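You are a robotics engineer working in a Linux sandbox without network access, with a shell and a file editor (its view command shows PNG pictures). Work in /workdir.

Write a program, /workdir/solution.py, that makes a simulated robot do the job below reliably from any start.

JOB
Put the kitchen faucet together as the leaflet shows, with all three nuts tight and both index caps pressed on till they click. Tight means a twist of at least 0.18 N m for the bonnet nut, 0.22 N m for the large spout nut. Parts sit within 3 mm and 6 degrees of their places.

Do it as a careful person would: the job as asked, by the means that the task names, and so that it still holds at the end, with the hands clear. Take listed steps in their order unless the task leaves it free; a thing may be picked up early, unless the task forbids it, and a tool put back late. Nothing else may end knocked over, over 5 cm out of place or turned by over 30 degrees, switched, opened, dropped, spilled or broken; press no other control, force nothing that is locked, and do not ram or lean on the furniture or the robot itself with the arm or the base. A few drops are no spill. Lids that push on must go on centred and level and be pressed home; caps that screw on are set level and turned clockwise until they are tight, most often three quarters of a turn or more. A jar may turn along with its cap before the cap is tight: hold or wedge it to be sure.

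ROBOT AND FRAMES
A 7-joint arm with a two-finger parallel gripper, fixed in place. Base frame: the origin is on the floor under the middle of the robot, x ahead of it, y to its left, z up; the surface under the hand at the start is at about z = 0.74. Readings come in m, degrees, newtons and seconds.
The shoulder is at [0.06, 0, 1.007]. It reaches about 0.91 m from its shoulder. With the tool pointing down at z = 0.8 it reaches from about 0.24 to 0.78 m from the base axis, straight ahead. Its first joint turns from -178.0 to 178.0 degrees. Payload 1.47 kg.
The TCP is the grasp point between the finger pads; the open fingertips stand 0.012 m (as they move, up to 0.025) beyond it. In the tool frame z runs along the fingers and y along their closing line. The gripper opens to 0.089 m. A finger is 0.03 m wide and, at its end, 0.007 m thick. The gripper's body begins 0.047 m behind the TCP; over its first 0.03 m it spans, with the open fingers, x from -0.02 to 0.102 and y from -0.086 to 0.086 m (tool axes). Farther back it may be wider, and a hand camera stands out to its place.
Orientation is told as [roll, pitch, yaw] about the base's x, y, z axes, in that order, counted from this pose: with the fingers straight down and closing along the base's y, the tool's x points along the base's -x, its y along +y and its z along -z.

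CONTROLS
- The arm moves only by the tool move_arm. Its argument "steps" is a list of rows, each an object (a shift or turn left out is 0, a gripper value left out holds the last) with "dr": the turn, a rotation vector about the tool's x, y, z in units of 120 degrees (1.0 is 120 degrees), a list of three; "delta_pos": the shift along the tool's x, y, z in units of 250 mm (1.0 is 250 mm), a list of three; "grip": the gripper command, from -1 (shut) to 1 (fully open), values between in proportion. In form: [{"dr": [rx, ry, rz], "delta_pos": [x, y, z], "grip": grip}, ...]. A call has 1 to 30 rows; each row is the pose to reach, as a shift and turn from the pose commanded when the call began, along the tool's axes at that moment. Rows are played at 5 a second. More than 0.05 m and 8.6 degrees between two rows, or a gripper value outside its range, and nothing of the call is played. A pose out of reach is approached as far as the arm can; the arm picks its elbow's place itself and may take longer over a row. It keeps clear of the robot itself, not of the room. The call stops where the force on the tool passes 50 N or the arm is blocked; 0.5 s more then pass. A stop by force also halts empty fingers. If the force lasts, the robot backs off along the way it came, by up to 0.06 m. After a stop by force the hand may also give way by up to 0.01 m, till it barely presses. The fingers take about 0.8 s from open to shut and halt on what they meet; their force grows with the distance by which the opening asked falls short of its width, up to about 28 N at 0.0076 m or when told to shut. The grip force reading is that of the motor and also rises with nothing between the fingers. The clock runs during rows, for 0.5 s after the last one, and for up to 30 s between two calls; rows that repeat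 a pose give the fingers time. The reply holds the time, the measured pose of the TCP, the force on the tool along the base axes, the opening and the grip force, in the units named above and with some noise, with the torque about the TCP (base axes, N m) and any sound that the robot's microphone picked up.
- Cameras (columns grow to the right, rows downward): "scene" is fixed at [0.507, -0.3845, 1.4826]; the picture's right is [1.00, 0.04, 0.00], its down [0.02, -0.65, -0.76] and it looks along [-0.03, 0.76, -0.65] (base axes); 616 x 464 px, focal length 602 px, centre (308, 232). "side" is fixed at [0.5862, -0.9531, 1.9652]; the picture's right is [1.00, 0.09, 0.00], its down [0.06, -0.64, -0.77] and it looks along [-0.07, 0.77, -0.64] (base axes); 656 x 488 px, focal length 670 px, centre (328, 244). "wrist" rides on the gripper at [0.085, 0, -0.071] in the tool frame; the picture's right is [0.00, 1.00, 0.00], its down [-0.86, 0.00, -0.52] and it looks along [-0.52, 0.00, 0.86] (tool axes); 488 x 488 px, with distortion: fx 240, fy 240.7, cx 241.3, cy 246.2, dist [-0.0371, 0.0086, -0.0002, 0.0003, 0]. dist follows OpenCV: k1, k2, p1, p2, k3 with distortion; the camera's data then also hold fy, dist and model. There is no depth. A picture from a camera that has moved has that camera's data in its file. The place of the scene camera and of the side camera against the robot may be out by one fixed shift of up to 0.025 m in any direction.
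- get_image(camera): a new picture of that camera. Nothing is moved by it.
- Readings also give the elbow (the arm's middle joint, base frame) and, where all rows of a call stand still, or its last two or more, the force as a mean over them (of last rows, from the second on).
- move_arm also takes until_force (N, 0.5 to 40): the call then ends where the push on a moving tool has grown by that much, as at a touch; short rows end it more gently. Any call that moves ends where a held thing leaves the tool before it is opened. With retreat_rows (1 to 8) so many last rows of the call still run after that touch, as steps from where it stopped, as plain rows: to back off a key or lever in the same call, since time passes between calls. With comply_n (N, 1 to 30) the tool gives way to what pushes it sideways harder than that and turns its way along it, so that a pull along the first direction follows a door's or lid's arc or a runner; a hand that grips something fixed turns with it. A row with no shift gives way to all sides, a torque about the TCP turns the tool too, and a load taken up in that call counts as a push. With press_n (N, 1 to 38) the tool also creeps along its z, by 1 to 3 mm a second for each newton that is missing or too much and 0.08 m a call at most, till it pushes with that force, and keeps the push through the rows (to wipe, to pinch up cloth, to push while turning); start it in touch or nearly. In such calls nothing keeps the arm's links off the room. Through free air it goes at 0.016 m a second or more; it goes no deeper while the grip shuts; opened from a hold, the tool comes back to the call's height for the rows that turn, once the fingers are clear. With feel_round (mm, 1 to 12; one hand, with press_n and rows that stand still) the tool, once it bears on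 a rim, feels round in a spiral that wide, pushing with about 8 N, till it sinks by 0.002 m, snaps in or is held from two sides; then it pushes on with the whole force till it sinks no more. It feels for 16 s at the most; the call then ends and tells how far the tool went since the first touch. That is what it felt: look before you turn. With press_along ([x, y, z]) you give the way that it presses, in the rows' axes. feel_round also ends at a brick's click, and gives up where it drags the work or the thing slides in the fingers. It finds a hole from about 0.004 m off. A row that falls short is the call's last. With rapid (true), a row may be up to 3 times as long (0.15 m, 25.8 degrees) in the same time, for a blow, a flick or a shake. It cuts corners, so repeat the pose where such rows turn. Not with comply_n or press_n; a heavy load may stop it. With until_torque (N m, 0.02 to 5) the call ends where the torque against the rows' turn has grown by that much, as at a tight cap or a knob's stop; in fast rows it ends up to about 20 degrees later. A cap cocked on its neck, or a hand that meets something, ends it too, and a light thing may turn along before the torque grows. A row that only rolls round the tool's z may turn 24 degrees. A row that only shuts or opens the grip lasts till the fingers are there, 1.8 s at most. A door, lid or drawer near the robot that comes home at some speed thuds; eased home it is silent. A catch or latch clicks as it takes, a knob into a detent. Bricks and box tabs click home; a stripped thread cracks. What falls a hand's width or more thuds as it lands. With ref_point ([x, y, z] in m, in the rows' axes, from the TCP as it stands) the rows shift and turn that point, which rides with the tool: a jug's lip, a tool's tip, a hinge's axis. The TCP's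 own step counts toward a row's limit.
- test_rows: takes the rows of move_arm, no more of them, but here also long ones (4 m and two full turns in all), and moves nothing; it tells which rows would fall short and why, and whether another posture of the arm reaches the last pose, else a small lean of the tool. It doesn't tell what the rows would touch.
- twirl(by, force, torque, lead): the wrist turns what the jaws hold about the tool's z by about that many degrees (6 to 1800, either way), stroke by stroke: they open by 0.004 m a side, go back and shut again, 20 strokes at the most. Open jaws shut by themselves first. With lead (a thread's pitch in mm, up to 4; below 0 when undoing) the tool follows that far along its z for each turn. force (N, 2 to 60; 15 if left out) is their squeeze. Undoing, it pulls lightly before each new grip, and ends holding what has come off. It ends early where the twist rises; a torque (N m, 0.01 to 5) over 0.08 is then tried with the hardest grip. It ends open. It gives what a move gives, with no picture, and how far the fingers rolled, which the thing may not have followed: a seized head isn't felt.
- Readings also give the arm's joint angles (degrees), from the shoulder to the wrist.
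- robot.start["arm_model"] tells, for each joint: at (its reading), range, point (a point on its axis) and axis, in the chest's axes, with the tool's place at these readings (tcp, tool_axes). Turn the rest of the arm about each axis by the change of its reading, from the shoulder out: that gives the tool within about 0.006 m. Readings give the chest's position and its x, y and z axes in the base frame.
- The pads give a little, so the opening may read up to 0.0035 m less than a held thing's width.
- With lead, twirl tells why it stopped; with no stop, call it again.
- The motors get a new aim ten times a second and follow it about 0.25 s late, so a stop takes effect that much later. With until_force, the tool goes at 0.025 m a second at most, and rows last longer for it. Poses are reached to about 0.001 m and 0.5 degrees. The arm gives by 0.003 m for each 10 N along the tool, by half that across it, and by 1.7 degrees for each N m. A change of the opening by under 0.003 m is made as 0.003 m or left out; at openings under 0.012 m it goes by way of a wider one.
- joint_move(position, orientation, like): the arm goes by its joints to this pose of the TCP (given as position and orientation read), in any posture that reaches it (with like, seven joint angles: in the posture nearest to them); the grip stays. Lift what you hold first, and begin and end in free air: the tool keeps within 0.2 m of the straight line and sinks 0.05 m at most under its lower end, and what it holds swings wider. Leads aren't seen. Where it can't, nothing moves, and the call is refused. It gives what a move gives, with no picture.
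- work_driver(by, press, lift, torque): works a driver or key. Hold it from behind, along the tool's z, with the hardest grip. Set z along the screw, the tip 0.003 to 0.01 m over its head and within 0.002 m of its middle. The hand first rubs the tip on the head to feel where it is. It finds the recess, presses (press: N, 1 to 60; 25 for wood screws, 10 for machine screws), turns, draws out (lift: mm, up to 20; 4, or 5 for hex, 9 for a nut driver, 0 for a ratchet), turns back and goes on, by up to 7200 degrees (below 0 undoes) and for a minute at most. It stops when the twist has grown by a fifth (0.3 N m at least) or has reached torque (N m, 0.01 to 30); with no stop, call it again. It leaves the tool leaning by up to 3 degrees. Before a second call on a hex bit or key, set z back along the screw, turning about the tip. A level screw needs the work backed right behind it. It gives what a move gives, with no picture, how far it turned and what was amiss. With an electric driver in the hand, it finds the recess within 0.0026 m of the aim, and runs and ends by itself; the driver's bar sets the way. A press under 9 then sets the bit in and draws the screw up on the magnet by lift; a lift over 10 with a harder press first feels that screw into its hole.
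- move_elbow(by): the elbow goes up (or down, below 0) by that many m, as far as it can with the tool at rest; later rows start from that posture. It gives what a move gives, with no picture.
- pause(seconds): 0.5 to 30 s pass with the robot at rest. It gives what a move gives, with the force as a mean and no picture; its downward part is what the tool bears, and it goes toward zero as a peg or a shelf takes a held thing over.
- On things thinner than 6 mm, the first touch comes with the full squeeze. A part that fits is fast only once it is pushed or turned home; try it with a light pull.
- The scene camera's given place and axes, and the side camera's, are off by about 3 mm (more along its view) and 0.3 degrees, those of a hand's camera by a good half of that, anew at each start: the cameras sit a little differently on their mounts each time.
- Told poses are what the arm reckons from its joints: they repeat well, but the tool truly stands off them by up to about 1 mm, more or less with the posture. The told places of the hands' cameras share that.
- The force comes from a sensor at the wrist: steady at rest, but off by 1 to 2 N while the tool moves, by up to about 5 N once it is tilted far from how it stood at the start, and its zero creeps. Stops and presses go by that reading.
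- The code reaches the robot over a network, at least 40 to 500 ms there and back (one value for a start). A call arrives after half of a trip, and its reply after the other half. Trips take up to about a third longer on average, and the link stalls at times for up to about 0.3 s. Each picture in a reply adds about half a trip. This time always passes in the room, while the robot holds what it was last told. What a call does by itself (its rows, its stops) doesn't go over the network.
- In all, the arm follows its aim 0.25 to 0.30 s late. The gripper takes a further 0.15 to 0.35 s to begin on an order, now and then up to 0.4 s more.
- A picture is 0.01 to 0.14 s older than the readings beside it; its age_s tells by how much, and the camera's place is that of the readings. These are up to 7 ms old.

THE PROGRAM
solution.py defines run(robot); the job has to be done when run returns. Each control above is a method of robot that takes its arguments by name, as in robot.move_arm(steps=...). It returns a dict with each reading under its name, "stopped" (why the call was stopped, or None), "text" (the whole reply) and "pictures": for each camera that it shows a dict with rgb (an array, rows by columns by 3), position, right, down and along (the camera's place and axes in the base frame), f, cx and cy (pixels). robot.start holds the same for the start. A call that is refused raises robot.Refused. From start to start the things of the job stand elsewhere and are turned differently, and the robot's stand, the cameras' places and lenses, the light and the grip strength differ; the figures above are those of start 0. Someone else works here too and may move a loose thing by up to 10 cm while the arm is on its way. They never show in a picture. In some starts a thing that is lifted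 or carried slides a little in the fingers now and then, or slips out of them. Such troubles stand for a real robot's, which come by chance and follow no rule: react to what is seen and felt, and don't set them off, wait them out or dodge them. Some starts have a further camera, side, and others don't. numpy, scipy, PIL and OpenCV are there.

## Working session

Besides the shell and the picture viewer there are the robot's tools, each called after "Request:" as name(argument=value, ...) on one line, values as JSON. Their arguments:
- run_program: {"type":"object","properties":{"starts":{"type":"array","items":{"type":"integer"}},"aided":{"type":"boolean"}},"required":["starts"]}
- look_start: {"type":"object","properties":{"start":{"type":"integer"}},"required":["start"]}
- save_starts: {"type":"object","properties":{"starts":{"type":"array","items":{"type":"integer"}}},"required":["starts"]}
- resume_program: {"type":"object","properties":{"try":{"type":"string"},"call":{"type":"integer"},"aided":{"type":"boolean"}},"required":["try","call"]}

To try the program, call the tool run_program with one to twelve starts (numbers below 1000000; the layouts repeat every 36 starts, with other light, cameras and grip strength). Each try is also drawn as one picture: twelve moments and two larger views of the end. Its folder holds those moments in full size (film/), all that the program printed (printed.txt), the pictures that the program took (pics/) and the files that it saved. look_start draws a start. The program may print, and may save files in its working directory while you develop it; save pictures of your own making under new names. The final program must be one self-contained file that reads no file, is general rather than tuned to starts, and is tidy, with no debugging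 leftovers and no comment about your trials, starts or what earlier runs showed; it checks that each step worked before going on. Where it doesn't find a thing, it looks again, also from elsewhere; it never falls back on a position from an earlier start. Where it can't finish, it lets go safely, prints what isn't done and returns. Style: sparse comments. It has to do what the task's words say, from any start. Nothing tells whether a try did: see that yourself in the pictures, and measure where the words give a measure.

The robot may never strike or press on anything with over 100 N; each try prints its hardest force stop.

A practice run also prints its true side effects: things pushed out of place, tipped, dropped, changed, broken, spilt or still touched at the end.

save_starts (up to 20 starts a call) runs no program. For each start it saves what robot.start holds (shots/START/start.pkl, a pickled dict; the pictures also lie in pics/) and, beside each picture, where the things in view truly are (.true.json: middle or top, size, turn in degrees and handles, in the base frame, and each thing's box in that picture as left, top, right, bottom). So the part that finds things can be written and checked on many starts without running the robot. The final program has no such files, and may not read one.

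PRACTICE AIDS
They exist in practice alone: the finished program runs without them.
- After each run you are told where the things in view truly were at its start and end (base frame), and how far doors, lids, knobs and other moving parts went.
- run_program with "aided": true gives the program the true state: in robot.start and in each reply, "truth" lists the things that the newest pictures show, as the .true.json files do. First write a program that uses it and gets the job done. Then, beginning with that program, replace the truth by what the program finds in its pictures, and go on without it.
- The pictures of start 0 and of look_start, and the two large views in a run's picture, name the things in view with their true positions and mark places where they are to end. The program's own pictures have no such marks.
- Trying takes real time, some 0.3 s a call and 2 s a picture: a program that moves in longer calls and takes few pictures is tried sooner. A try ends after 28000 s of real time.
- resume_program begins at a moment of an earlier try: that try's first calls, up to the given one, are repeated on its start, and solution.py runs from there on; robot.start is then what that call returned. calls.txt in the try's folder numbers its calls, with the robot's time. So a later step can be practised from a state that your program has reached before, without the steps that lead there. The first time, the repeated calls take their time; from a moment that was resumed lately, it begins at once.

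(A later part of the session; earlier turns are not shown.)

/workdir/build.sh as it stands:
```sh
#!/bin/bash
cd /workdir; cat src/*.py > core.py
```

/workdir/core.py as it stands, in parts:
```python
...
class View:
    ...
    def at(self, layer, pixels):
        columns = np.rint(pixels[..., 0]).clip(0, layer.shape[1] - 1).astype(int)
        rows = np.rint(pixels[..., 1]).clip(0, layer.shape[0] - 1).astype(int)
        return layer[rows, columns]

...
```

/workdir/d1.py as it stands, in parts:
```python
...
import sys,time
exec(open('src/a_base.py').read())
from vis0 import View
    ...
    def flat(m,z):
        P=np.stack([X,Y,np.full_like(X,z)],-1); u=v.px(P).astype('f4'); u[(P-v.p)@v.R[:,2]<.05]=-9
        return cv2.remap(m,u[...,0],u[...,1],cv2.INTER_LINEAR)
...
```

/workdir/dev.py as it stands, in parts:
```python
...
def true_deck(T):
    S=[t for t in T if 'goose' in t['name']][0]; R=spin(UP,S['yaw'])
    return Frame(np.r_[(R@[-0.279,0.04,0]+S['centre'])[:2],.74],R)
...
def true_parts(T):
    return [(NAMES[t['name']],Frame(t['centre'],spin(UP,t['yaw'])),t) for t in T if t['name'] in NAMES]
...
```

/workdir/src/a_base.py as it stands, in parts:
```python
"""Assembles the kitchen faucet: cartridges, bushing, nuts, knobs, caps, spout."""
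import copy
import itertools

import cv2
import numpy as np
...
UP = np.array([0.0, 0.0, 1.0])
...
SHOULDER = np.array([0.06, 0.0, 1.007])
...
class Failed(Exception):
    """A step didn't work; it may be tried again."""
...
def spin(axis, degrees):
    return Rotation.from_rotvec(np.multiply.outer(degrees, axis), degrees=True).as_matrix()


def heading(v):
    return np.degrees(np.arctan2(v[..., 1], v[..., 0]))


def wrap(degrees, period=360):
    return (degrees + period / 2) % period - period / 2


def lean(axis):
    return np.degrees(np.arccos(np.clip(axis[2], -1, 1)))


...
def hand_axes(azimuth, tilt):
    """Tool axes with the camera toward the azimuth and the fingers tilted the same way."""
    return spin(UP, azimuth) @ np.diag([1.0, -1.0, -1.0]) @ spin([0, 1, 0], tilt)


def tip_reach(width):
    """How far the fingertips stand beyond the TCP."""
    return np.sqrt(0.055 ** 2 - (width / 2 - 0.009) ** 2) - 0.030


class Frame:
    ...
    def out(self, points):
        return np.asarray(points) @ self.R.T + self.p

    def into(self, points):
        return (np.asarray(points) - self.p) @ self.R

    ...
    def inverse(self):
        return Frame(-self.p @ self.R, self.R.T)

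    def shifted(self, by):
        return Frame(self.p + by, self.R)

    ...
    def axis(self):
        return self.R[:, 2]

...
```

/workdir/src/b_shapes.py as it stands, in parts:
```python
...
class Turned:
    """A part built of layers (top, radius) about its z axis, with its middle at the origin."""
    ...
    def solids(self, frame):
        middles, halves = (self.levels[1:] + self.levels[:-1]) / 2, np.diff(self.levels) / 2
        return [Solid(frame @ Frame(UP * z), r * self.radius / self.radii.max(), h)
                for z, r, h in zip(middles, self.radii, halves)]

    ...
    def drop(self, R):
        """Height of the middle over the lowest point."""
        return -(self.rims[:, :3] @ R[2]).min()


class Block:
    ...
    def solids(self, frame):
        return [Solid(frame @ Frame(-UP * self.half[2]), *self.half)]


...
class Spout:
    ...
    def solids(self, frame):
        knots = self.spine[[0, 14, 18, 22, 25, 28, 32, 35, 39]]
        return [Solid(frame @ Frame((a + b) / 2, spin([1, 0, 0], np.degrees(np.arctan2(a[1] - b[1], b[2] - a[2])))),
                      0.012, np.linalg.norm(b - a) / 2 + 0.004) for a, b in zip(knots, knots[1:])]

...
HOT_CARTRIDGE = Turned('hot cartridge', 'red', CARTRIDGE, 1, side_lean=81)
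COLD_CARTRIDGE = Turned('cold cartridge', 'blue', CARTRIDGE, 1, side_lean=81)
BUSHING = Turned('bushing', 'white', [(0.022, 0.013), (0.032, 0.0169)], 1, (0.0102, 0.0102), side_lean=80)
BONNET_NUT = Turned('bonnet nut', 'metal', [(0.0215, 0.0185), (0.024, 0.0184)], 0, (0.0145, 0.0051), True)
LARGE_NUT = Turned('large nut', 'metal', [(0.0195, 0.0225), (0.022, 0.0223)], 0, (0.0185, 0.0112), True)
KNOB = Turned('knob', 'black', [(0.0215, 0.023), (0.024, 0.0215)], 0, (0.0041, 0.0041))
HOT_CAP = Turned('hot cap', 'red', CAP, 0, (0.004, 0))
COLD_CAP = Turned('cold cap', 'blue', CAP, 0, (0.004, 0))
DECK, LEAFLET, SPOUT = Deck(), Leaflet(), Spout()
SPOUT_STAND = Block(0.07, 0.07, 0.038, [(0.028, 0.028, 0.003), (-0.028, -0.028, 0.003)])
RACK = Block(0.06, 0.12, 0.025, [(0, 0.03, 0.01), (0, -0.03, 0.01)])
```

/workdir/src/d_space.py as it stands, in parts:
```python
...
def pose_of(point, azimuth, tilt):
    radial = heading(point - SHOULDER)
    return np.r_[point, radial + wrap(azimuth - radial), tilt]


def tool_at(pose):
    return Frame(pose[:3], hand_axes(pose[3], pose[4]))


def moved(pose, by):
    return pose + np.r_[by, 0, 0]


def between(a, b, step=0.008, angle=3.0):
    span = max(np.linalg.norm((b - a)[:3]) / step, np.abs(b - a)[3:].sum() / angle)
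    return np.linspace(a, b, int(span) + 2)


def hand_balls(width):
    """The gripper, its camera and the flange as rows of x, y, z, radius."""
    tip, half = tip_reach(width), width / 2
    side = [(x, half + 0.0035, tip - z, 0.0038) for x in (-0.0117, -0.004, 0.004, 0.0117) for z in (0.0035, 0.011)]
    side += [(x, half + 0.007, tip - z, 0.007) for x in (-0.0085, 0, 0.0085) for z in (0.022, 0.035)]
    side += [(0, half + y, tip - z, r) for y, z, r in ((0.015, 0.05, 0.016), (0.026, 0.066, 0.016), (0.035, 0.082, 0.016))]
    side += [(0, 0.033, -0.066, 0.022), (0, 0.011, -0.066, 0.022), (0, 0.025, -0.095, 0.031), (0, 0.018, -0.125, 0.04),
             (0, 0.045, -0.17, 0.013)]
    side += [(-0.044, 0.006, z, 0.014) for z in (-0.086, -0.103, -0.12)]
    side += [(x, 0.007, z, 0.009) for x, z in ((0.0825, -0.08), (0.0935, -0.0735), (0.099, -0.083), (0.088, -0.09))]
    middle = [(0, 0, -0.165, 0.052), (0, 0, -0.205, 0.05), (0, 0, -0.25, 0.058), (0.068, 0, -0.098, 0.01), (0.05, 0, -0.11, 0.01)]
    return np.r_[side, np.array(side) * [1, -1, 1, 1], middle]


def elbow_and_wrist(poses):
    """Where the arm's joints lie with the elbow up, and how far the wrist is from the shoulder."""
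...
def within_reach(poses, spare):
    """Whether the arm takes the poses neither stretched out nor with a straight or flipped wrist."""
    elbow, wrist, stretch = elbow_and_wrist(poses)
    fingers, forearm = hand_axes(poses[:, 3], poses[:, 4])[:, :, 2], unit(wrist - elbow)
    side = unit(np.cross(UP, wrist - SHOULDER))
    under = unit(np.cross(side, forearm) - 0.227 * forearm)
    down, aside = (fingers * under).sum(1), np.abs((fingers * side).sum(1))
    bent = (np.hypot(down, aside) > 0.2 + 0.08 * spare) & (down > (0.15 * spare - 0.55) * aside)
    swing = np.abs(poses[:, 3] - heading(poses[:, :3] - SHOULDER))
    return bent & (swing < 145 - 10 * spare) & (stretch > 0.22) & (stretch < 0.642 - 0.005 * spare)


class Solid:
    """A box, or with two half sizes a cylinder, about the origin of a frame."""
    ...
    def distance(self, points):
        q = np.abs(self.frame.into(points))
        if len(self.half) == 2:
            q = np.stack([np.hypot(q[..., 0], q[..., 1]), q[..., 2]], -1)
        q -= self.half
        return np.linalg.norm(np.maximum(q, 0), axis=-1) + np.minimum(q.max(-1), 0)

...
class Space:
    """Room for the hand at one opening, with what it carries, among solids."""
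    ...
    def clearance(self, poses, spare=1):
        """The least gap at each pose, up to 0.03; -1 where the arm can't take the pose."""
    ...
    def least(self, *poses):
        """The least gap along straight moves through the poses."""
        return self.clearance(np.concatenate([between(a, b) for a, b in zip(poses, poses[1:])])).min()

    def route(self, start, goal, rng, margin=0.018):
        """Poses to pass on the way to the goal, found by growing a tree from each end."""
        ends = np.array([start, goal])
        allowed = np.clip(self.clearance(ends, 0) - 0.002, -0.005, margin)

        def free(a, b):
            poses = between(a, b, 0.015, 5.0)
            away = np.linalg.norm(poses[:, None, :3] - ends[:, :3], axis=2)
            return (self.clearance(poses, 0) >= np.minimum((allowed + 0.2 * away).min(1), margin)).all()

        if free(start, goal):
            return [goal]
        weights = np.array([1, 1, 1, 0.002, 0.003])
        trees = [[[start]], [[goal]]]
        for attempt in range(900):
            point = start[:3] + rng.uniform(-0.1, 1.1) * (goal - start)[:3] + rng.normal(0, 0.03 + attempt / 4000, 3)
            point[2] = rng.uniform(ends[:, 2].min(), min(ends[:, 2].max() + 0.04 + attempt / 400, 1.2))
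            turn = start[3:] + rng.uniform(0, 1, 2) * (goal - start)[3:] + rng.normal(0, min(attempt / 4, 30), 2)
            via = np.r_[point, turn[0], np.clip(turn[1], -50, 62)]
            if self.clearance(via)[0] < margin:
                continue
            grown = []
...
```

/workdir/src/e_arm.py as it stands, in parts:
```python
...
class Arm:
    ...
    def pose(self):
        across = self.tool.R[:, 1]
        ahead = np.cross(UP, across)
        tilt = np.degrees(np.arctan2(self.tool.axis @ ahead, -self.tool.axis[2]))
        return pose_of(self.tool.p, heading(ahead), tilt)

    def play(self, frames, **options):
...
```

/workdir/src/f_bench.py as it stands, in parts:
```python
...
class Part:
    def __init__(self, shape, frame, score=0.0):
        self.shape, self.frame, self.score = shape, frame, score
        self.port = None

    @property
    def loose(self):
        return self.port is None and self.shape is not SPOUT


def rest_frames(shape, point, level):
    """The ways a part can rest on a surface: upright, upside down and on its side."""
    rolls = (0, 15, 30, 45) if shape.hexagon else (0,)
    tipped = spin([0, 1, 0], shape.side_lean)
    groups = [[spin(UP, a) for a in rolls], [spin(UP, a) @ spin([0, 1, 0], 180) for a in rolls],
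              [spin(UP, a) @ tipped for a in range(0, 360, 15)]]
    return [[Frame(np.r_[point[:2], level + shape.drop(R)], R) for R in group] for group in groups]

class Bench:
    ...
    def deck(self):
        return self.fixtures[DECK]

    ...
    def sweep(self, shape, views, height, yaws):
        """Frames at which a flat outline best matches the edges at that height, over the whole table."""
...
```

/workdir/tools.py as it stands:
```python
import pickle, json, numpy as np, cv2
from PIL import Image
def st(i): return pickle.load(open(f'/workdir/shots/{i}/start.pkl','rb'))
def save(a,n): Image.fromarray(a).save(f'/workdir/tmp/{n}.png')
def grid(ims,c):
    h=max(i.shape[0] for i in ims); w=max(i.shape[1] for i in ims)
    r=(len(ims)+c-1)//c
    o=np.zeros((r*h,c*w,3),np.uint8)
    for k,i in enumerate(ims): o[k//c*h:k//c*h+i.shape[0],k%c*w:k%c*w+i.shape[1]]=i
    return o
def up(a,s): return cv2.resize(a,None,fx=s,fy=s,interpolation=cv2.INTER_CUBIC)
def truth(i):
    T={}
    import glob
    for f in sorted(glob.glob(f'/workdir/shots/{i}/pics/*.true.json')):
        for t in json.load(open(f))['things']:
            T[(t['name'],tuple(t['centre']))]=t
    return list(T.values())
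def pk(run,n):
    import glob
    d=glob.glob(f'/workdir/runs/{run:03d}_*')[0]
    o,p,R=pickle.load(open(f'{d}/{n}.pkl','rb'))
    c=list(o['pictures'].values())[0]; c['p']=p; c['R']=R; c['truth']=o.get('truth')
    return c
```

```bash
cd /workdir && python - <<'E'
p='src/b_shapes.py'; s=open(p).read()
s=s.replace("KNOB = Turned('knob', 'black', [(0.0215, 0.023), (0.024, 0.0215)], 0, (0.0041, 0.0041))","KNOB = Turned('knob', 'black', [(0.0215, 0.0218), (0.024, 0.021)], 0, (0.0041, 0.0041))")
open(p,'w').write(s)
p='src/a_base.py'; s=open(p).read()
s=s.replace("import copy\nimport itertools\n","import copy\nimport functools\nimport itertools\n")
open(p,'w').write(s)

p='src/d_space.py'; s=open(p).read()
s=s.replace('''def moved(pose, by):''','''def pose_near(tool):
    ahead = np.cross(UP, tool.R[:, 1])
    return pose_of(tool.p, heading(ahead), np.degrees(np.arctan2(tool.axis @ ahead, -tool.axis[2])))


def moved(pose, by):''')
s=s.replace('''        ends = np.array([start, goal])
        allowed = np.clip(self.clearance(ends, 0) - 0.002, -0.005, margin)

        def free(a, b):
            poses = between(a, b, 0.015, 5.0)
            away = np.linalg.norm(poses[:, None, :3] - ends[:, :3], axis=2)
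            return (self.clearance(poses, 0) >= np.minimum((allowed + 0.2 * away).min(1), margin)).all()

        if free(start, goal):
            return [goal]
        weights = np.array([1, 1, 1, 0.002, 0.003])
''','''        ends, weights = np.array([start, goal]), np.array([1, 1, 1, 0.002, 0.003])
        allowed = np.clip(self.clearance(ends, 0) - 0.002, -0.005, margin)

        def free(a, b):
            poses = between(a, b, 0.015, 5.0)
            away = np.linalg.norm((poses[:, None] - ends) * weights, axis=2)
            needed = np.minimum((allowed + 0.15 * away).min(1), margin)
            return ((self.clearance(poses, 0) >= needed) | (away.min(1) < 0.008)).all()

        if free(start, goal):
            return [goal]
''')
open(p,'w').write(s)

p='src/e_arm.py'; s=open(p).read()
s=s.replace('''        across = self.tool.R[:, 1]
        ahead = np.cross(UP, across)
        tilt = np.degrees(np.arctan2(self.tool.axis @ ahead, -self.tool.axis[2]))
        return pose_of(self.tool.p, heading(ahead), tilt)
''','''        return pose_near(self.tool)
''')
open(p,'w').write(s)
p='src/f_bench.py'; s=open(p).read()
s=s.replace("        self.port = None\n","        self.port, self.turned = None, 0.0\n")
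open(p,'w').write(s)
E
cat > src/g_plan.py <<'E'


# ---------------------------------------------------------------- choosing grasps

class Fit:
    """How a part is held and where it goes.

    hold and lowest: heights over its lower end of the gripped spot and of the lowest the fingers may come;
    entry and seat: heights of its lower end over the port's top; probe: the opening for pressing on its top.
    """

    def __init__(self, width, hold, lowest, entry, seat, push, probe=None):
        self.width, self.hold, self.lowest = width, hold, lowest
        self.entry, self.seat, self.push, self.probe = entry, seat, push, probe


CARTRIDGE_FIT = Fit(0.008, hold=0.055, lowest=0.038, entry=0.0, seat=-0.024, push=24, probe=0.0)
CAP_FIT = Fit(0.019, hold=0.008, lowest=0.002, entry=0.050, seat=0.040, push=8, probe=0.0)
FITS = {HOT_CARTRIDGE: CARTRIDGE_FIT, COLD_CARTRIDGE: CARTRIDGE_FIT, HOT_CAP: CAP_FIT, COLD_CAP: CAP_FIT,
        BUSHING: Fit(0.0335, hold=0.0275, lowest=0.0232, entry=0.0, seat=-0.022, push=16, probe=0.019),
        BONNET_NUT: Fit(0.037, hold=0.012, lowest=0.0025, entry=0.050, seat=-0.004, push=8),
        LARGE_NUT: Fit(0.045, hold=0.011, lowest=0.0025, entry=0.010, seat=-0.004, push=8),
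        KNOB: Fit(0.046, hold=0.012, lowest=0.0025, entry=0.050, seat=0.015, push=10, probe=0.02)}
STEPS = [(HOT_CARTRIDGE, 'hot'), (COLD_CARTRIDGE, 'cold'), (BUSHING, 'middle'), (BONNET_NUT, 'hot'),
         (BONNET_NUT, 'cold'), (LARGE_NUT, 'middle'), (KNOB, 'hot'), (KNOB, 'cold'), (HOT_CAP, 'hot'),
         (COLD_CAP, 'cold'), (SPOUT, 'middle')]
CRUISE, SPOUT_SEAT, SPOUT_HOLD = 0.08, 0.013, 0.085


@functools.lru_cache(None)
def pad_spot(*limits, aside=0.0):
    """The best spot on the pad (across, from the tip) for a point; each limit is a tilt and the room under the point."""
    across, depth = np.meshgrid(np.arange(-0.012, 0.0121, 0.0005), np.arange(0.0025, 0.0161, 0.0005))
    worth = np.minimum(depth, 0.015 - np.abs(across)) + 0.1 * (depth - np.abs(across))
    worth[across * aside < aside ** 2 - 1e-9] = -1
    for tilt, room in limits:
        sin, cos = np.sin(np.radians(tilt)), np.cos(np.radians(tilt))
        worth[0.015 * abs(sin) + across * sin + depth * cos > room + 1e-6] = -1
    best = worth.argmax()
    return (across.flat[best], depth.flat[best]) if worth.flat[best] > 0 else None


def holding(point, azimuth, tilt, width, spot):
    """The hand pose that has the point at that spot between the pads."""
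    return pose_of(point - hand_axes(azimuth, tilt) @ [spot[0], 0, tip_reach(width) - spot[1]], azimuth, tilt)


def slant(axis, azimuth):
    """The tilt of a hand at that azimuth whose fingers point down along the axis."""
    return np.degrees(np.arctan2(-axis @ spin(UP, azimuth)[:, 0], axis[2]))


def upright_tilt(in_hand):
    """The tilt of the hand at which a held part stands upright."""
    return np.degrees(np.arctan2(in_hand.axis[0], -in_hand.axis[2]))


def swing_of(poses):
    return np.abs(poses[..., 3] - heading(poses[..., :3] - SHOULDER))


def load_of(shape, in_hand):
    balls = shape.balls()
    return np.c_[in_hand.out(balls[:, :3]), balls[:, 3]]


def squeeze(gap):
    """The cost of a narrow gap."""
    return np.maximum(0.012 - gap, 0) ** 2 * 2e4


def way_out(space, pose, rise):
    """The clearer way up from a pose, straight or back along the fingers: its gap and its end."""
    fingers, rise = tool_at(pose).axis, max(rise, 0.02)
    back = fingers * [1, 1, 0] / max(-fingers[2], 0.4)
    ends = [moved(pose, (UP - back * share) * rise) for share in (0, 0.4, 1)]
    gaps = [min(space.least(pose, end), space.clearance(end)[0] - 0.008) - 0.001 * k for k, end in enumerate(ends)]
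    return max(gaps), ends[int(np.argmax(gaps))]


class Grasp:
    """final_slant is None if the part can go straight to its port, else the slant to set it down at."""

    def __init__(self, pose, above, opening, closed, gap, cost, final_slant=None):
        self.pose, self.above, self.opening, self.closed = pose, above, opening, closed
        self.gap, self.cost, self.final_slant = gap, cost, final_slant


class Planner:
    def __init__(self, bench):
        self.bench = bench

    def space(self, width, without=(), load=None, floor=0.0):
        """Free space with a floor at some height over the table."""
        column = Solid(Frame(SHOULDER - 0.15 * UP), 0.1, 0.2)
        return Space(self.bench.solids(without) + [column], width, load, self.bench.level + floor)

    def space_at(self, port, width, without=()):
        """Free space without the port itself and what sits on it."""
        space = self.space(width, [part for part in self.bench.parts if part.port == port] + list(without))
        space.solids = [solid for solid in space.solids if solid.distance(self.bench.port(port)) > 0.003]
        return space

    def port_pose(self, part, in_hand, port):
        """The hand pose that seats a held part upright on a port, and its cost; None if there is none."""
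        fit, tilt = FITS[part.shape], upright_tilt(in_hand)
        middle = self.bench.port(port) + UP * (fit.seat + part.shape.height / 2)
        poses = np.array([pose_of(middle - hand_axes(azimuth, tilt) @ in_hand.p, azimuth, tilt)
                          for azimuth in heading(middle - SHOULDER) + np.arange(-130, 131, 10)])
        space = self.space_at(port, fit.width + 0.02, [part])
        gaps = np.min([space.clearance(moved(poses, UP * lift)) for lift in (0, fit.entry - fit.seat + 0.015, 0.075)], axis=0)
        costs = np.where(gaps > 0.005, swing_of(poses) / 200 + np.maximum(0.02 - gaps, 0) * 50, np.inf)
        return (poses[costs.argmin()], costs.min()) if np.isfinite(costs.min()) else None

    def resting_place(self, part, in_hand, final_slant):
        """The hand pose that sets a held part down on a clear bit of the table, and its cost; None if there is none."""
        bench, tilt = self.bench, wrap(upright_tilt(in_hand) + final_slant)
        ends = [bench.deck.into(frame.p)[0] for frame in bench.fixtures.values()]
        spots = bench.deck.out([(x, y, -DECK.height) for x in np.arange(min(ends), max(ends), 0.025) for y in (-0.11, -0.135, -0.16)])
        space = self.space(FITS[part.shape].width + 0.024, [part])
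        room = np.min([solid.distance(spots) for solid in space.solids], axis=0)
        costs = 3 - np.minimum(room, 0.08) * 30 + np.abs(np.linalg.norm((spots - SHOULDER)[:, :2], axis=1) - 0.5) * 2
        R = hand_axes(0, tilt) @ in_hand.R
        poses, totals = [], []
        for k, swing in itertools.product(np.argsort(costs)[:8], range(-120, 121, 20)):
            azimuth = heading(spots[k] - SHOULDER) + swing
            poses.append(pose_of(spots[k] + UP * part.shape.drop(R) - hand_axes(azimuth, tilt) @ in_hand.p, azimuth, tilt))
            foot = abs(wrap(swing + heading(-R[:, 2])))
            totals.append(costs[k] + abs(swing) / 300 + bool(final_slant) * abs(foot - 70) / 40)
        poses = np.array(poses)
        gaps = np.minimum(space.clearance(poses), space.clearance(moved(poses, UP * CRUISE)))
        totals = np.where(gaps > 0.012, totals, np.inf)
        return (poses[totals.argmin()], totals.min()) if np.isfinite(totals.min()) else None

    def options(self, part, final_slant, fine):
        """Hand poses on a part that let it be put down at the final slant, with the hand's tilt then and a cost."""
        shape, frame, fit = part.shape, part.frame, FITS[part.shape]
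        point = frame.out(UP * (fit.hold - shape.height / 2))
        if part.lying:
            azimuths = [(heading(frame.axis) + a + skew, abs(skew) / 15) for a in (0, 180) for skew in ((0, -8, 8) if fine else (0,))]
        elif shape.hexagon:
            azimuths = [(frame.yaw + a + skew, abs(skew) / 25) for a in range(30, 390, 60) for skew in (range(-20, 21, 5) if fine else (0,))]
        else:
            azimuths = [(self.bench.deck.yaw + a, 0) for a in range(0, 360, 5 if fine else 10)]
        tilts = (-58, -50, -42, -34, -25, -15, 0, 10, 20, 30, 38, 45, 53, 61) + fine * (-8, 5, 15, 25)
        floor = frame.p[2] - shape.drop(frame.R)
        rest = shape.drop(spin([0, 1, 0], final_slant)) + (fit.hold - shape.height / 2) * np.cos(np.radians(final_slant))
        found = []
        for (azimuth, cost), tilt, aside in itertools.product(azimuths, tilts, (0.0,) + fine * (0.005, -0.005, 0.009, -0.009)):
            own = round(wrap(tilt - slant(frame.axis, azimuth)))
            final = wrap(own + final_slant)
            limits = [(tilt, round(point[2] - floor - 0.0025, 4)), (final, rest - 0.0025)]
            if final_slant == 0 or fit is CARTRIDGE_FIT:
                limits.append((own, fit.hold - fit.lowest))
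            spot = pad_spot(*limits, aside=aside) if abs(final) <= 62 else None
            if spot:
                cost += (abs(tilt) + abs(final)) / 60 + 0.5 * (tilt < 0) + 60 * abs(aside)
                found.append((holding(point, azimuth, tilt, part.width, spot), final, cost))
        return found

    def best_grasp(self, part, final_slant, place, fine):
        """The best free grasp for which place(in_hand) finds a pose."""
        options = self.options(part, final_slant, fine)
        if not options:
            return None
        poses, ranked, places, best = np.array([pose for pose, _, _ in options]), [], {}, None
        shut = self.space(part.width, [part]).clearance(poses)
        for slack, risk in ((0.024, 0.0), (0.011, 0.3)):
            space = self.space(part.width + slack, [part])
            gaps = np.where(shut > 0.001, np.minimum(space.clearance(poses), shut), -1)
            ranked += [(cost + risk + swing_of(pose) / 200, gap, pose, final, space, part.width + slack)
                       for (pose, final, cost), gap in zip(options, gaps) if gap > 0.001]
        for cost, gap, pose, final, space, opening in sorted(ranked, key=lambda row: row[0] + squeeze(row[1]))[:400]:
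            if best and cost + squeeze(gap) + min(found[1] for found in places.values() if found) >= best.cost:
                break
            in_hand = tool_at(pose).inverse() @ part.frame
            if final not in places:
                places[final] = place(in_hand)
            if places[final] is None:
                continue
            lowest = min(space.lowest(pose), part.frame.p[2] - part.shape.drop(part.frame.R))
            way, above = way_out(space, pose, self.bench.level + CRUISE - lowest)
            carried = self.space(part.width, [part], load_of(part.shape, in_hand), floor=-1)
            if way > 0.001 and carried.least(pose, above) > min(carried.clearance(pose)[0] - 0.002, 0.002):
                gap = min(gap, way + 0.002)
                if best is None or cost + squeeze(gap) + places[final][1] < best.cost:
                    best = Grasp(pose, above, opening, part.width, gap, cost + squeeze(gap) + places[final][1])
        return best

    def grasp(self, part, port):
        """A grasp that takes the part to its port, or else sets it down better; None if there is none."""
        ways = [(None, lambda in_hand: self.port_pose(part, in_hand, port))] if port else []
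        ways += [(final_slant, functools.partial(self.resting_place, part, final_slant=final_slant))
                 for final_slant in (0, part.shape.side_lean, -part.shape.side_lean)
                 if final_slant == 0 or lean(part.frame.axis) > 25]
        for final_slant, place in ways:
            grasp = self.best_grasp(part, final_slant or 0, place, False)
            if grasp is None or grasp.gap < 0.007:
                grasp = self.best_grasp(part, final_slant or 0, place, True) or grasp
            if grasp:
                grasp.final_slant = final_slant
                return grasp
        return None

    def gets_shut_in(self, part):
        """Whether the steps before a part's own will leave it much harder to grip than it is now."""
        turn = max(k for k, (shape, _) in enumerate(STEPS) if shape is part.shape)
        later = [shape for shape, _ in STEPS[turn:]]
        future = copy.copy(self.bench)
        future.parts = [other for other in future.parts if other.shape in later]
        future.parts += [self.seated(shape, port) for shape, port in STEPS[:turn]]
        then = Planner(future).grasp(part, STEPS[turn][1])
        if then and then.gap > 0.004:
            return False
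        now = self.grasp(part, None)
        return bool(now) and (then is None or now.gap > then.gap + 0.002)

    def seated(self, shape, port, yaw=0.0):
        part = Part(shape, Frame(self.bench.port(port) + UP * (FITS[shape].seat + shape.height / 2), spin(UP, yaw)))
        part.port = port
        return part

    def over_port(self, port, height, width, azimuths, spot, sweep=0):
        """The most upright hand pose on a port's axis that can also turn clockwise by the sweep."""
        point, space, best = self.bench.port(port) + UP * height, self.space_at(port, width), (np.inf, None)
        for tilt, azimuth in itertools.product((0, 8, 15, 22, 30, 40), azimuths):
            poses = np.array([holding(point, azimuth - turn, tilt, width, spot(tilt)) for turn in range(0, sweep + 1, 15)])
            cost = tilt / 10 + swing_of(poses).max() / 100
            if cost < best[0]:
                gap = space.clearance(np.r_[poses, moved(poses, UP * 0.06)]).min()
                if gap > 0.004 and cost + squeeze(gap) < best[0]:
                    best = cost + squeeze(gap), poses[0]
        if best[1] is None:
            raise Failed(f'the {port} port is out of reach')
        return best[1]

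    def spout_hold(self, spout, seated):
        """The tool's place on the riser, in the spout's frame, that is free both where the spout is and where it goes."""
        others, itself, best = self.space(0.05, [spout]), Space(SPOUT.solids(spout.frame), 0.05), (np.inf, None)
        for tilt, azimuth in itertools.product(range(35, 81, 5), range(0, 360, 10)):
            axes = hand_axes(azimuth, tilt)
            hold = Frame(UP * SPOUT_HOLD - axes[:, 2] * (tip_reach(0.02) - 0.017), axes)
            poses = [pose_near(frame @ hold) for frame in (spout.frame, seated)]
            backs = [moved(pose, -0.075 * tool_at(pose).axis) for pose in poses]
            stations = np.array(poses + backs + [moved(pose, UP * 0.06) for pose in poses])
            gap = others.clearance(stations).min()
            if gap > 0.004:
                gap = min(gap, itself.least(poses[0], backs[0]))
                cost = abs(tilt - 60) / 40 + squeeze(gap) + swing_of(stations).max() / 150
                if gap > 0.004 and cost < best[0]:
                    best = cost, hold
        if best[1] is None:
            raise Failed('the spout cannot be gripped')
        return best[1]
E
python - <<'E'
p='/workdir/src/f_bench.py'; s=open(p).read()
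s=s.replace('''        return self.port is None and self.shape is not SPOUT
''','''        return self.port is None and self.shape is not SPOUT

    @property
    def lying(self):
        return 25 < lean(self.frame.axis) < 155

    @property
    def width(self):
        return FITS[self.shape].width * (1.155 if self.lying and self.shape.hexagon else 1)
''')
open(p,'w').write(s)
E
mv src/g_job.py g_job_old.py; ./build.sh
cat > t8.py <<'E'
# offline grasp planning on the true layouts
from dev import *
import tools
def world(i):
    T=tools.truth(i); deck=true_deck(T).shifted([0,0,.078])
    B=Bench.__new__(Bench); L=[t for t in T if 'leaf' in t['name']]
    lx=deck.into(L[0]['centre'])[0] if L else 0
    B.fixtures={DECK:deck,LEAFLET:deck@Frame([lx,.083,-.078]),RACK:deck@Frame([-.28,-.035,-.053]),SPOUT_STAND:deck@Frame([.28,.015,-.04])}
    B.parts=[Part(SPOUT,deck@Frame([.28,.015,-.04],spin([1,0,0],1.8)))]
    for sh,fr,t in true_parts(T):
        if t['tilt']>45: fr=Frame(fr.p,spin(UP,t['yaw'])@spin([0,1,0],81))
        else: fr.p[2]=.74+sh.height/2
        B.parts.append(Part(sh,fr))
    return B
def desc(g): return '%d/%d%s%s'%(g.pose[3]-heading(g.pose[:3]-SHOULDER),g.pose[4],'' if g.gap>.008 else '(%.0f)'%(g.gap*1e3),'' if g.final_slant is None else 'S%d'%g.final_slant)
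if __name__=='__main__':
  for i in eval(sys.argv[1]):
    B=world(i); P=Planner(B); out=[]; t0=time.time()
    for p in B.parts[1:]:
        if P.gets_shut_in(p):
            g=P.grasp(p,None); ih=tool_at(g.pose).inverse()@p.frame; p.frame=tool_at(P.resting_place(p,ih,g.final_slant)[0])@ih; out.append('CLEAR %s %s;'%(p.shape.name,desc(g)))
    for sh,port in STEPS:
        try:
            if sh is SPOUT:
                h=P.spout_hold(B.parts[0],Frame(B.port('middle')+UP*.013,B.deck.R)); q=pose_near(h); out.append('sp %d/%d'%(wrap(q[3]-90),q[4])); continue
            L=[p for p in B.parts if p.shape is sh and p.loose]
            if not L: out.append('?'); continue
            p=min(L,key=lambda part: np.linalg.norm(part.frame.p-B.port(port)))
            g=P.grasp(p,port); out.append(desc(g) if g else 'FAIL[%s %s]'%(sh.name,B.deck.into(p.frame.p)[:2].round(3)))
            f=FITS[sh]; p.port=port; p.frame=P.seated(sh,port).frame
            if sh.hexagon: q=P.over_port(port,.005,f.width+.02,np.arange(30,390,60),lambda t:pad_spot((t,f.hold-.002)),75)
            else: q=P.over_port(port,f.seat+sh.height,f.probe,range(0,360,15),lambda t:(-.0145*(t>0),0))
            if q[4]: out[-1]+='^%d'%q[4]
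        except Failed as e: out.append('FAIL '+str(e))
    print(i,' '.join(out),'%.0fs'%(time.time()-t0),flush=True)
E
(OMP_NUM_THREADS=1 python t8.py 'range(0,36,2)' > tmp/o1 2>&1 &  OMP_NUM_THREADS=1 python t8.py 'range(1,36,2)' > tmp/o2 2>&1; wait); sort -n tmp/o1 tmp/o2
```

```text
0 -4/10 -14/10 -1/0 -22/0 -29/0 -39/0 0/0 -3/0 -2/0 4/0 sp -70/59 4s
1 1/0 -1/0 -8/0 9/0 0/0 27/0 0/0 -45/10 -61/0 16/0 sp -80/59 3s
2 0/20 3/0 45/0 -2/0 -7/20 43/0 1/10 -1/0 -2/0 0/0 sp -70/59 4s
3 -4/0 -3/0 -6/10 -25/0 4/0 2/0 11/0 64/10 -46/10 -17/0 sp -70/59 3s
4 CLEAR large nut -1/0S0; 1/0 -2/0 0/0 -15/0 -22/0 -15/0 -2/0 0/0 -3/0 -22/0(8) sp -70/59 8s
5 2/0 -4/0 -32/0 29/0 29/0 -18/0 -2/0 -25/20 -13/0 FAIL[cold cap [0.31  0.092]] sp -80/59 8s
6 -3/0 -1/0 -4/0 -4/0 -47/30 -37/0 1/0 -20/0 1/0 -1/0 sp -80/59 4s
7 2/0 -3/0 -6/0 -53/0 -29/0 -50/0 0/0 68/20 0/0 48/0 sp -80/59 3s
8 CLEAR hot cap 1/10(1)S0; 0/0 -3/0 -1/0 -6/0 11/10 7/0 3/0 -3/0 -4/0 -19/0 sp -70/59 9s
9 0/0 2/0 0/0 -13/0 -12/0 -39/25 2/0 -35/38 1/0 -3/0 sp -70/59 9s
10 -3/0 0/0 2/0 -26/0 -1/20 -25/0 -11/0 -4/0 23/0 0/0 sp -80/59 3s
11 -3/0 -4/0 8/0 -18/0 -43/20 78/10 0/0 -1/0 -3/0 FAIL[cold cap [0.324 0.098]] sp -70/59 5s
12 1/0 0/10^8 0/0 80/10 -37/0 -15/0 -1/0 -6/20^8 -5/30 -13/10^8 sp -70/59 4s
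13 -3/0 -4/0 3/0 10/0 27/0 -33/0 3/0 1/0 -1/0 -3/0 sp -70/59 4s
14 0/0 -4/0 12/0 4/0 0/0 -20/0 -3/0 3/0 4/0 18/0 sp -80/59 4s
15 -4/0 -3/0 4/0 -12/10 17/0 41/0 -2/0 68/0 4/0 34/0 sp -70/59 4s
16 -4/0 -23/0 3/0 45/10 -81/0 7/0 -2/0 0/0 54/0 4/0 sp -80/59 4s
17 2/0 9/10 -20/0 -12/0 24/0 61/0 79/0 47/38 10/5(5) -30/30 sp -70/59 7s
18 -3/0 11/20^15 2/10^8 77/10 48/20^30 15/10^8 -4/0 17/20^15 0/0 34/38^15 sp -70/59 4s
19 0/0 2/10^8 0/0 16/0 -27/20 -18/0 4/0 -17/20(7)^8 -3/0 19/10^8 sp -70/59 3s
20 -3/0 0/10^15 -2/0 0/0 28/10^15 -6/0 10/0 1/20^15 -18/0(6) -28/10^15 sp -70/59 6s
21 2/0 2/0 -14/0 -21/0 26/0 -25/0 36/0 -21/0 2/0 -31/30 sp -70/59 4s
22 -86/20 -2/10^15 2/0 8/0 25/10^8 58/0 3/0 -67/10^8 -3/0 24/30^15 sp -80/59 9s
23 4/0 0/30^8 0/0 76/0 70/10^8 19/0 16/0 -3/10^8 -47/0 2/10^8 sp -70/59 3s
24 3/0 -1/0 -2/0 -13/0 46/0 -56/0 -2/0 -4/0 -26/0 7/0 sp -80/59 3s
25 3/0 2/0 -11/0 -54/0 -48/30 9/0 -1/0 -10/0 3/0 3/0 sp -80/59 4s
26 0/0 4/10^15 9/0 -11/0 -17/10^15 100/0 0/0 -4/10^15 3/0 -2/10^15 sp -70/59 3s
27 0/0 1/10^8 8/0 -73/0 26/0 -17/0 3/10 -39/5^8 14/0 -4/10^8 sp -70/59 7s
28 -3/0 -1/10^8 88/0 -4/0 -36/30 1/0 4/0 10/10^8 4/0 17/10^8 sp -70/59 4s
29 4/0 -3/0 -3/0 21/0 -29/5 -19/0 4/0 22/0 2/0 -3/0 sp -80/59 4s
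30 -1/0 3/0 25/0 -2/0 -13/0 0/0 -29/0 6/0 18/0 7/0(6) sp -70/59 7s
31 0/0 -1/10^15 -2/0 4/0 14/10^15 -42/0 -29/0 0/10^15 65/0 -27/38^15 sp -70/59 4s
32 -2/0 3/0 -4/0 -29/0 19/0(6) -22/0 -33/0 42/20 -2/0 -34/0 sp 70/59 7s
33 2/0 3/0 -3/0 15/0 -14/0 -21/0 -3/0 -4/0 -4/20 26/30 sp -70/59 3s
34 3/0 3/0 -3/0 -25/0 28/0 -18/10 -4/0 3/0 0/0 FAIL[cold cap [-0.043  0.056]] sp -80/59 11s
35 1/0 -27/0S-81^8 3/10 -13/0 -17/10 -1/0 3/0 -29/10^8 13/10 -25/10^8 sp -70/59 3s
```

```bash
cd /workdir && python - <<'E'
from t8 import *
s=tools.st(5); print([(j['at'],j['range']) for j in s['arm_model']['joints']] if 'joints' in s['arm_model'] else s['arm_model'])
for i in (5,11):
    B=world(i); P=Planner(B); p=[q for q in B.parts if q.shape is COLD_CAP][0]
    print(i,'shoulder',B.deck.into(SHOULDER),'dist',np.linalg.norm((p.frame.p-SHOULDER)[:2]),'leaf',B.deck.into(B.fixtures[LEAFLET].p))
    rad=heading(p.frame.p-SHOULDER); sp=P.space(.03,[p])
    for t in (0,10,20,30,38,45,53,61,70):
        row=[]
        for sw in range(-100,101,10):
            spot=pad_spot((t,.0055)) or (-.012,.0025)
            q=holding(p.frame.out(UP*.001),rad+sw,t,.019,spot)
            st=elbow_and_wrist(q[None])[2][0]
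            cen=tool_at(q).out(sp.balls[:,:3]); g=min((so.distance(cen)-sp.balls[:,3]).min() for so in sp.solids)
            row.append('%3.0f/%3.0f'%((st-.6)*1e3,g*1e3))
        print('%2d'%t,' '.join(row))
E
```

```text
{'at': [52.62, -2.33, 1.02, 94.78, 0.06, 87.54, -126.35], 'range': [[-175.0, 175.0], [-116.0, 118.0], [-175.0, 175.0], [-3.0, 181.0], [-175.0, 175.0], [-95.0, 178.0], [-175.0, 175.0]], 'point': [[0.06, 0.0, 0.0], [0.06, 0.0, 0.0], [0.0528, -0.0094, 0.2928], [0.0839, 0.0328, 0.2949], [0.2887, 0.311, 0.3577], [0.2887, 0.311, 0.3577], [0.3338, 0.3723, 0.2607]], 'axis': [[0.0, 0.0, 1.0], [-0.7946, 0.6071, 0.0], [-0.0246, -0.0322, 0.9992], [-0.8052, 0.5929, -0.0007], [0.5924, 0.8045, -0.0428], [-0.8052, 0.593, 0.0003], [-0.0001, 0.0003, -1.0]], 'slides': [False, False, False, False, False, False, False], 'tcp': [0.3337, 0.3723, 0.1109], 'tool_axes': [[-1.0, 0.0003, 0.0002], [0.0003, 1.0, 0.0003], [-0.0001, 0.0003, -1.0]]}
5 shoulder [-0.2584 -0.5208  0.189 ] dist 0.8355752509499069 leaf [-0.     0.083 -0.078]
 0 160/ 12 160/  9 160/  6 160/  4 160/  3 160/  3 160/  3 160/  4 160/  7 160/ 11 160/ 14 160/ 14 160/ 14 160/ 14 160/ 15 160/ 19 160/ 20 160/ 16 160/ 12 160/  9 160/  6
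10 167/ 10 160/  9 154/  7 148/  5 142/  5 136/  4 132/  4 128/  6 125/  9 124/ 10 123/  7 124/  1 125/  0 128/  0 132/  4 136/ 10 142/  9 148/  9 154/  9 160/ 10 167/  6
20 178/ 10 164/ 10 149/ 10 135/  8 123/  5 111/  3 101/  4  93/ -1  87/ -6  84/-10  83/-15  84/-21  87/-24  93/-24 101/-20 111/-13 123/ -8 135/ -4 149/  2 164/  3 178/  4
30 191/-11 169/ -4 147/  3 127/  5 107/  6  90/  1  75/ -2  63/ -1  55/-13  50/-23  48/-31  50/-42  55/-54  63/-51  75/-38  90/-27 107/-18 127/ -6 147/ -3 169/ -0 191/  2
38 203/-48 175/-34 148/-20 122/-12  97/ -1  75/  3  57/ -5  43/ -9  33/-12  27/-23  25/-38  27/-50  33/-46  43/-49  57/-44  75/-29  97/-16 122/ -8 148/ -7 175/ -1 203/ -1
45 214/-44 182/-60 150/-39 119/-22  91/-15  66/ -4  45/ -3  29/-12  18/-13  12/-23  11/-36  12/-39  18/-33  29/-50  45/-41  66/-28  91/-15 119/-14 150/ -7 182/ -5 214/ -5
53 226/-20 190/-37 154/-56 119/-39  86/-28  58/-13  34/ -5  17/-12   7/-20   2/-21   1/-32   2/-34   7/-22  17/-45  34/-39  58/-24  86/-19 119/-16 154/ -9 190/ -9 226/ -8
61 240/ -9 200/-25 160/-41 121/-59  85/-40  54/-24  28/-12  10/-13   1/-23  -2/-24  -1/-27  -2/-26   1/-21  10/-49  28/-41  54/-27  85/-26 121/-14 160/-14 200/-14 240/ -7
70 254/  3 211/-13 168/-28 126/-42  87/-55  53/-34  26/-20   7/-25  -2/-30  -0/-22   7/-28  -0/-27  -2/-26   7/-28  26/-27  53/-26  87/-20 126/-20 168/-20 211/-13 254/ -5
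11 shoulder [-0.059  -0.6212  0.189 ] dist 0.814545885754756 leaf [-0.     0.083 -0.078]
 0 139/ 12 139/ 10 139/  8 139/  8 139/  9 139/ 12 139/ 16 139/ 20 139/ 24 139/ 25 139/ 26 139/ 25 139/ 27 139/ 31 139/ 28 139/ 24 139/ 19 139/ 16 139/ 12 139/ 10 139/  8
10 146/ 13 139/ 11 133/  9 127/  9 121/ 11 115/ 14 111/ 17 107/ 21 104/ 16 103/ 12 102/ 12 103/ 12 104/ 15 107/ 20 111/ 20 115/ 20 121/ 21 127/ 17 133/ 14 139/ 11 146/ 10
20 157/ 17 143/ 14 128/ 11 115/ 10 102/  9  90/  9  80/  4  72/  1  66/ -6  63/-12  62/-14  63/-13  66/ -9  72/ -3  80/  3  90/  7 102/ 13 115/ 13 128/ 10 143/  9 157/  9
30 170/ -2 148/  9 127/ 12 106/  9  86/  7  69/  5  54/ -6  42/-15  34/-24  29/-37  27/-45  29/-42  34/-31  42/-18  54/ -8  69/  3  86/  9 106/  8 127/  6 148/  7 170/  9
38 182/-31 155/-15 127/ -5 101/  5  76/  5  55/  3  36/ -6  22/-20  12/-33   6/-42   4/-56   6/-51  12/-40  22/-23  36/ -9  55/  3  76/  4 101/  3 127/  3 155/  6 182/ 10
45 193/-55 161/-35 130/-19  99/ -8  70/  1  45/ -2  24/ -6   8/-18  -2/-34  -8/-50 -10/-37  -8/-54  -2/-48   8/-21  24/ -8  45/ -2  70/ -1  99/ -2 130/  1 161/  6 193/ 12
53 206/-39 170/-58 134/-34  99/-25  66/-10  37/ -5  14/ -9  -3/-19 -14/-34 -18/-35 -19/-30 -18/-47 -14/-49  -3/-21  14/ -9  37/ -6  66/ -7  99/ -5 134/  1 170/  8 206/ 15
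61 219/-26 180/-42 140/-52 101/-37  65/-19  33/ -6   8/-14 -10/-16 -20/-32 -22/-35 -21/-21 -22/-42 -20/-44 -10/-18   8/-14  33/-11  65/-13 101/ -6 140/  2 180/ 10 219/ 18
70 234/-11 191/-29 148/-44 107/-43  68/-30  33/-16   6/-25 -13/-19 -22/-25 -20/-29 -12/-27 -20/-28 -22/-29 -13/-20   6/-18  33/-15  68/-13 107/ -4 148/  5 191/ 13 234/ 19
```

```bash
cd /workdir && python - <<'E'
from tools import *
save(grid([st(i)['pictures']['scene']['rgb'] for i in (5,11,34,8)],2),'a')
E
```

```text
(no output)
```

View /workdir/tmp/a.png

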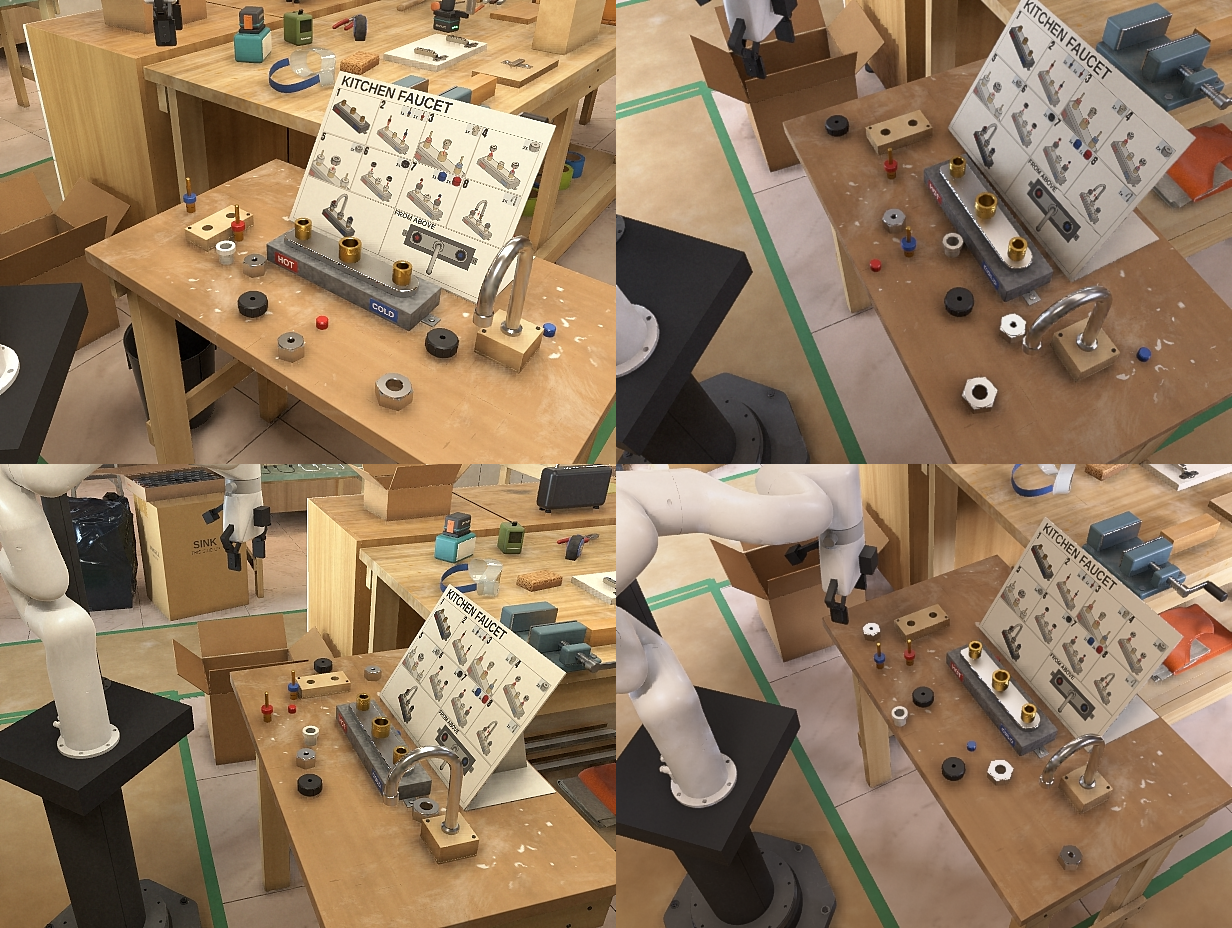

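```bash
cd /workdir && python - <<'E'
p='src/d_space.py'; s=open(p).read()
s=s.replace("""    side += [(0, half + y, tip - z, r) for y, z, r in ((0.015, 0.05, 0.016), (0.026, 0.066, 0.016), (0.035, 0.082, 0.016))]
""","""    side += [(0, share * half + y, tip - z, 0.016) for share, y, z in ((1, 0.014, 0.05), (0.95, 0.025, 0.066), (0.8, 0.034, 0.082))]
""")
s=s.replace("""    return bent & (swing < 145 - 10 * spare) & (stretch > 0.22) & (stretch < 0.642 - 0.005 * spare)""",
"""    return bent & (swing < 171 - 0.6 * np.abs(poses[:, 4]) - 4 * spare) & (stretch > 0.22) & (stretch < 0.647 - 0.002 * spare)""")
open(p,'w').write(s)
p='src/b_shapes.py'; s=open(p).read()
s=s.replace("""                      0.012, np.linalg.norm(b - a) / 2 + 0.004) for a, b in zip(knots, knots[1:])]""","""                      self.tube + 0.002 * (a[2] > 0.1), np.linalg.norm(b - a) / 2 + 0.004) for a, b in zip(knots, knots[1:])]""")
open(p,'w').write(s)
p='src/g_plan.py'; s=open(p).read()
s=s.replace('''def swing_of(poses):
    return np.abs(poses[..., 3] - heading(poses[..., :3] - SHOULDER))
''','''def strain(poses):
    """The cost of a wrist that is swung far round or an arm that is nearly straight."""
    poses = np.atleast_2d(poses)
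    swing = np.abs(poses[:, 3] - heading(poses[:, :3] - SHOULDER))
    return swing / 200 + np.maximum(swing - 130, 0) / 60 + np.maximum(elbow_and_wrist(poses)[2] - 0.632, 0) * 60
''')
s=s.replace("swing_of(poses) / 200 + np.maximum(0.02","strain(poses) + np.maximum(0.02")
s=s.replace('''            ranked += [(cost + risk + swing_of(pose) / 200, gap, pose, final, space, part.width + slack)
                       for (pose, final, cost), gap in zip(options, gaps) if gap > 0.001]''','''            ranked += [(cost + risk + effort, gap, pose, final, space, part.width + slack)
                       for (pose, final, cost), gap, effort in zip(options, gaps, strain(poses)) if gap > 0.001]''')
s=s.replace("cost = tilt / 10 + swing_of(poses).max() / 100","cost = tilt / 10 + 2 * strain(poses).max()")
s=s.replace("swing_of(stations).max() / 150","strain(stations).max()")
s=s.replace("+ fine * (-8, 5, 15, 25)","+ fine * (-8, 5, 15, 25, 34, 42, 49)")
open(p,'w').write(s)
E
./build.sh; (OMP_NUM_THREADS=1 python t8.py '5,8,17,19,30,18' > tmp/o1 2>&1 &  OMP_NUM_THREADS=1 python t8.py '11,34,20,32,4,22' > tmp/o2 2>&1; wait); sort -n tmp/o1 tmp/o2
python - <<'E'
from t8 import *
for i in (5,11):
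    B=world(i); P=Planner(B); p=[q for q in B.parts if q.shape is COLD_CAP][0]; sp=P.space(.03,[p])
    O=P.options(p,0,True); Q=np.array([o[0] for o in O]); g=sp.clearance(Q)
    for k in np.argsort(-g)[:3]:
        q=Q[k]; cen=tool_at(q).out(sp.balls[:,:3]); D=np.array([so.distance(cen)-sp.balls[:,3] for so in sp.solids]); a,b=np.unravel_index(D.argmin(),D.shape)
        print(i,round(q[3]-heading(q[:3]-SHOULDER)),q[4],g[k].round(4),elbow_and_wrist(q[None])[2].round(3),B.deck.into(sp.solids[a].frame.p),sp.balls[b],'way',way_out(sp,q,.08)[0].round(4))
E
```

```text
4 CLEAR large nut -1/0S0; 1/0 -2/0 0/0 -15/0 -22/0 -15/0 -2/0 0/0 -3/0 -22/0(8) sp -70/59 9s
5 2/0 -4/0 -32/0 164/0 29/0 -18/0 -2/0 4/20 -13/0 FAIL[cold cap [0.31  0.092]] sp -80/59 6s
8 CLEAR hot cap 1/10(1)S0; 0/0 -3/0 -1/0 -6/0 11/10 7/0 3/0 -3/0 -4/0 -19/0 sp -70/59 11s
11 -3/0 -4/0 8/0 -18/0 -43/20 78/10 0/0 -1/0 -3/0 FAIL[cold cap [0.324 0.098]] sp -70/59 8s
17 2/0 9/10 -20/0 -12/0 24/0 61/0 79/0 47/38 10/5(5) -30/30 sp -70/59 8s
18 -3/0 1/10^15 2/10 77/0 -11/10^22 15/10 -4/0 -82/10^15 0/0 34/38^15 sp -70/59 3s
19 0/0 2/0^8 0/0 16/0 -27/20 -18/0 4/0 -17/20(7) -3/0 19/10^8 sp -70/59 3s
20 -3/0 0/10^15 -2/0 0/0 28/10^15 -6/0 10/0 1/20^8 -18/0(6) -28/10^15 sp -60/59 8s
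22 -91/20 -2/10^8 2/0 8/0 25/10^8 58/0 3/0 52/10^8 -3/0 24/30^8 sp -80/59 10s
30 -1/0 3/0 25/0 -2/0 -13/0 0/0 -29/0 6/0 18/0 7/0(6) sp -70/59 8s
32 -2/0 3/0 -4/0 -29/0 19/0(6) -22/0 -33/0 42/20 -2/0 -34/0 sp 60/59 8s
34 3/0 3/0 -3/0 -25/0 28/0 -18/0 -4/0 3/0 0/0 -165/0(2) sp -80/59 10s
5 -37 42.0 -0.0009 [0.645] [ 0.28   0.015 -0.059] [ 0.      0.029  -0.0253  0.016 ] way -0.0019
5 -37 42.0 -0.0009 [0.645] [ 0.28   0.015 -0.059] [ 0.      0.029  -0.0253  0.016 ] way -0.0019
5 -37 42.0 -0.0009 [0.645] [ 0.28   0.015 -0.059] [ 0.      0.029  -0.0253  0.016 ] way -0.0019
11 133 -42.0 0.0025 [0.642] [ 0.28   0.015 -0.059] [ 0.     -0.029  -0.0253  0.016 ] way -0.0033
11 -47 42.0 0.0025 [0.642] [ 0.28   0.015 -0.059] [ 0.      0.029  -0.0253  0.016 ] way -0.0033
11 133 -42.0 0.0025 [0.642] [ 0.28   0.015 -0.059] [ 0.     -0.029  -0.0253  0.016 ] way -0.0033
```

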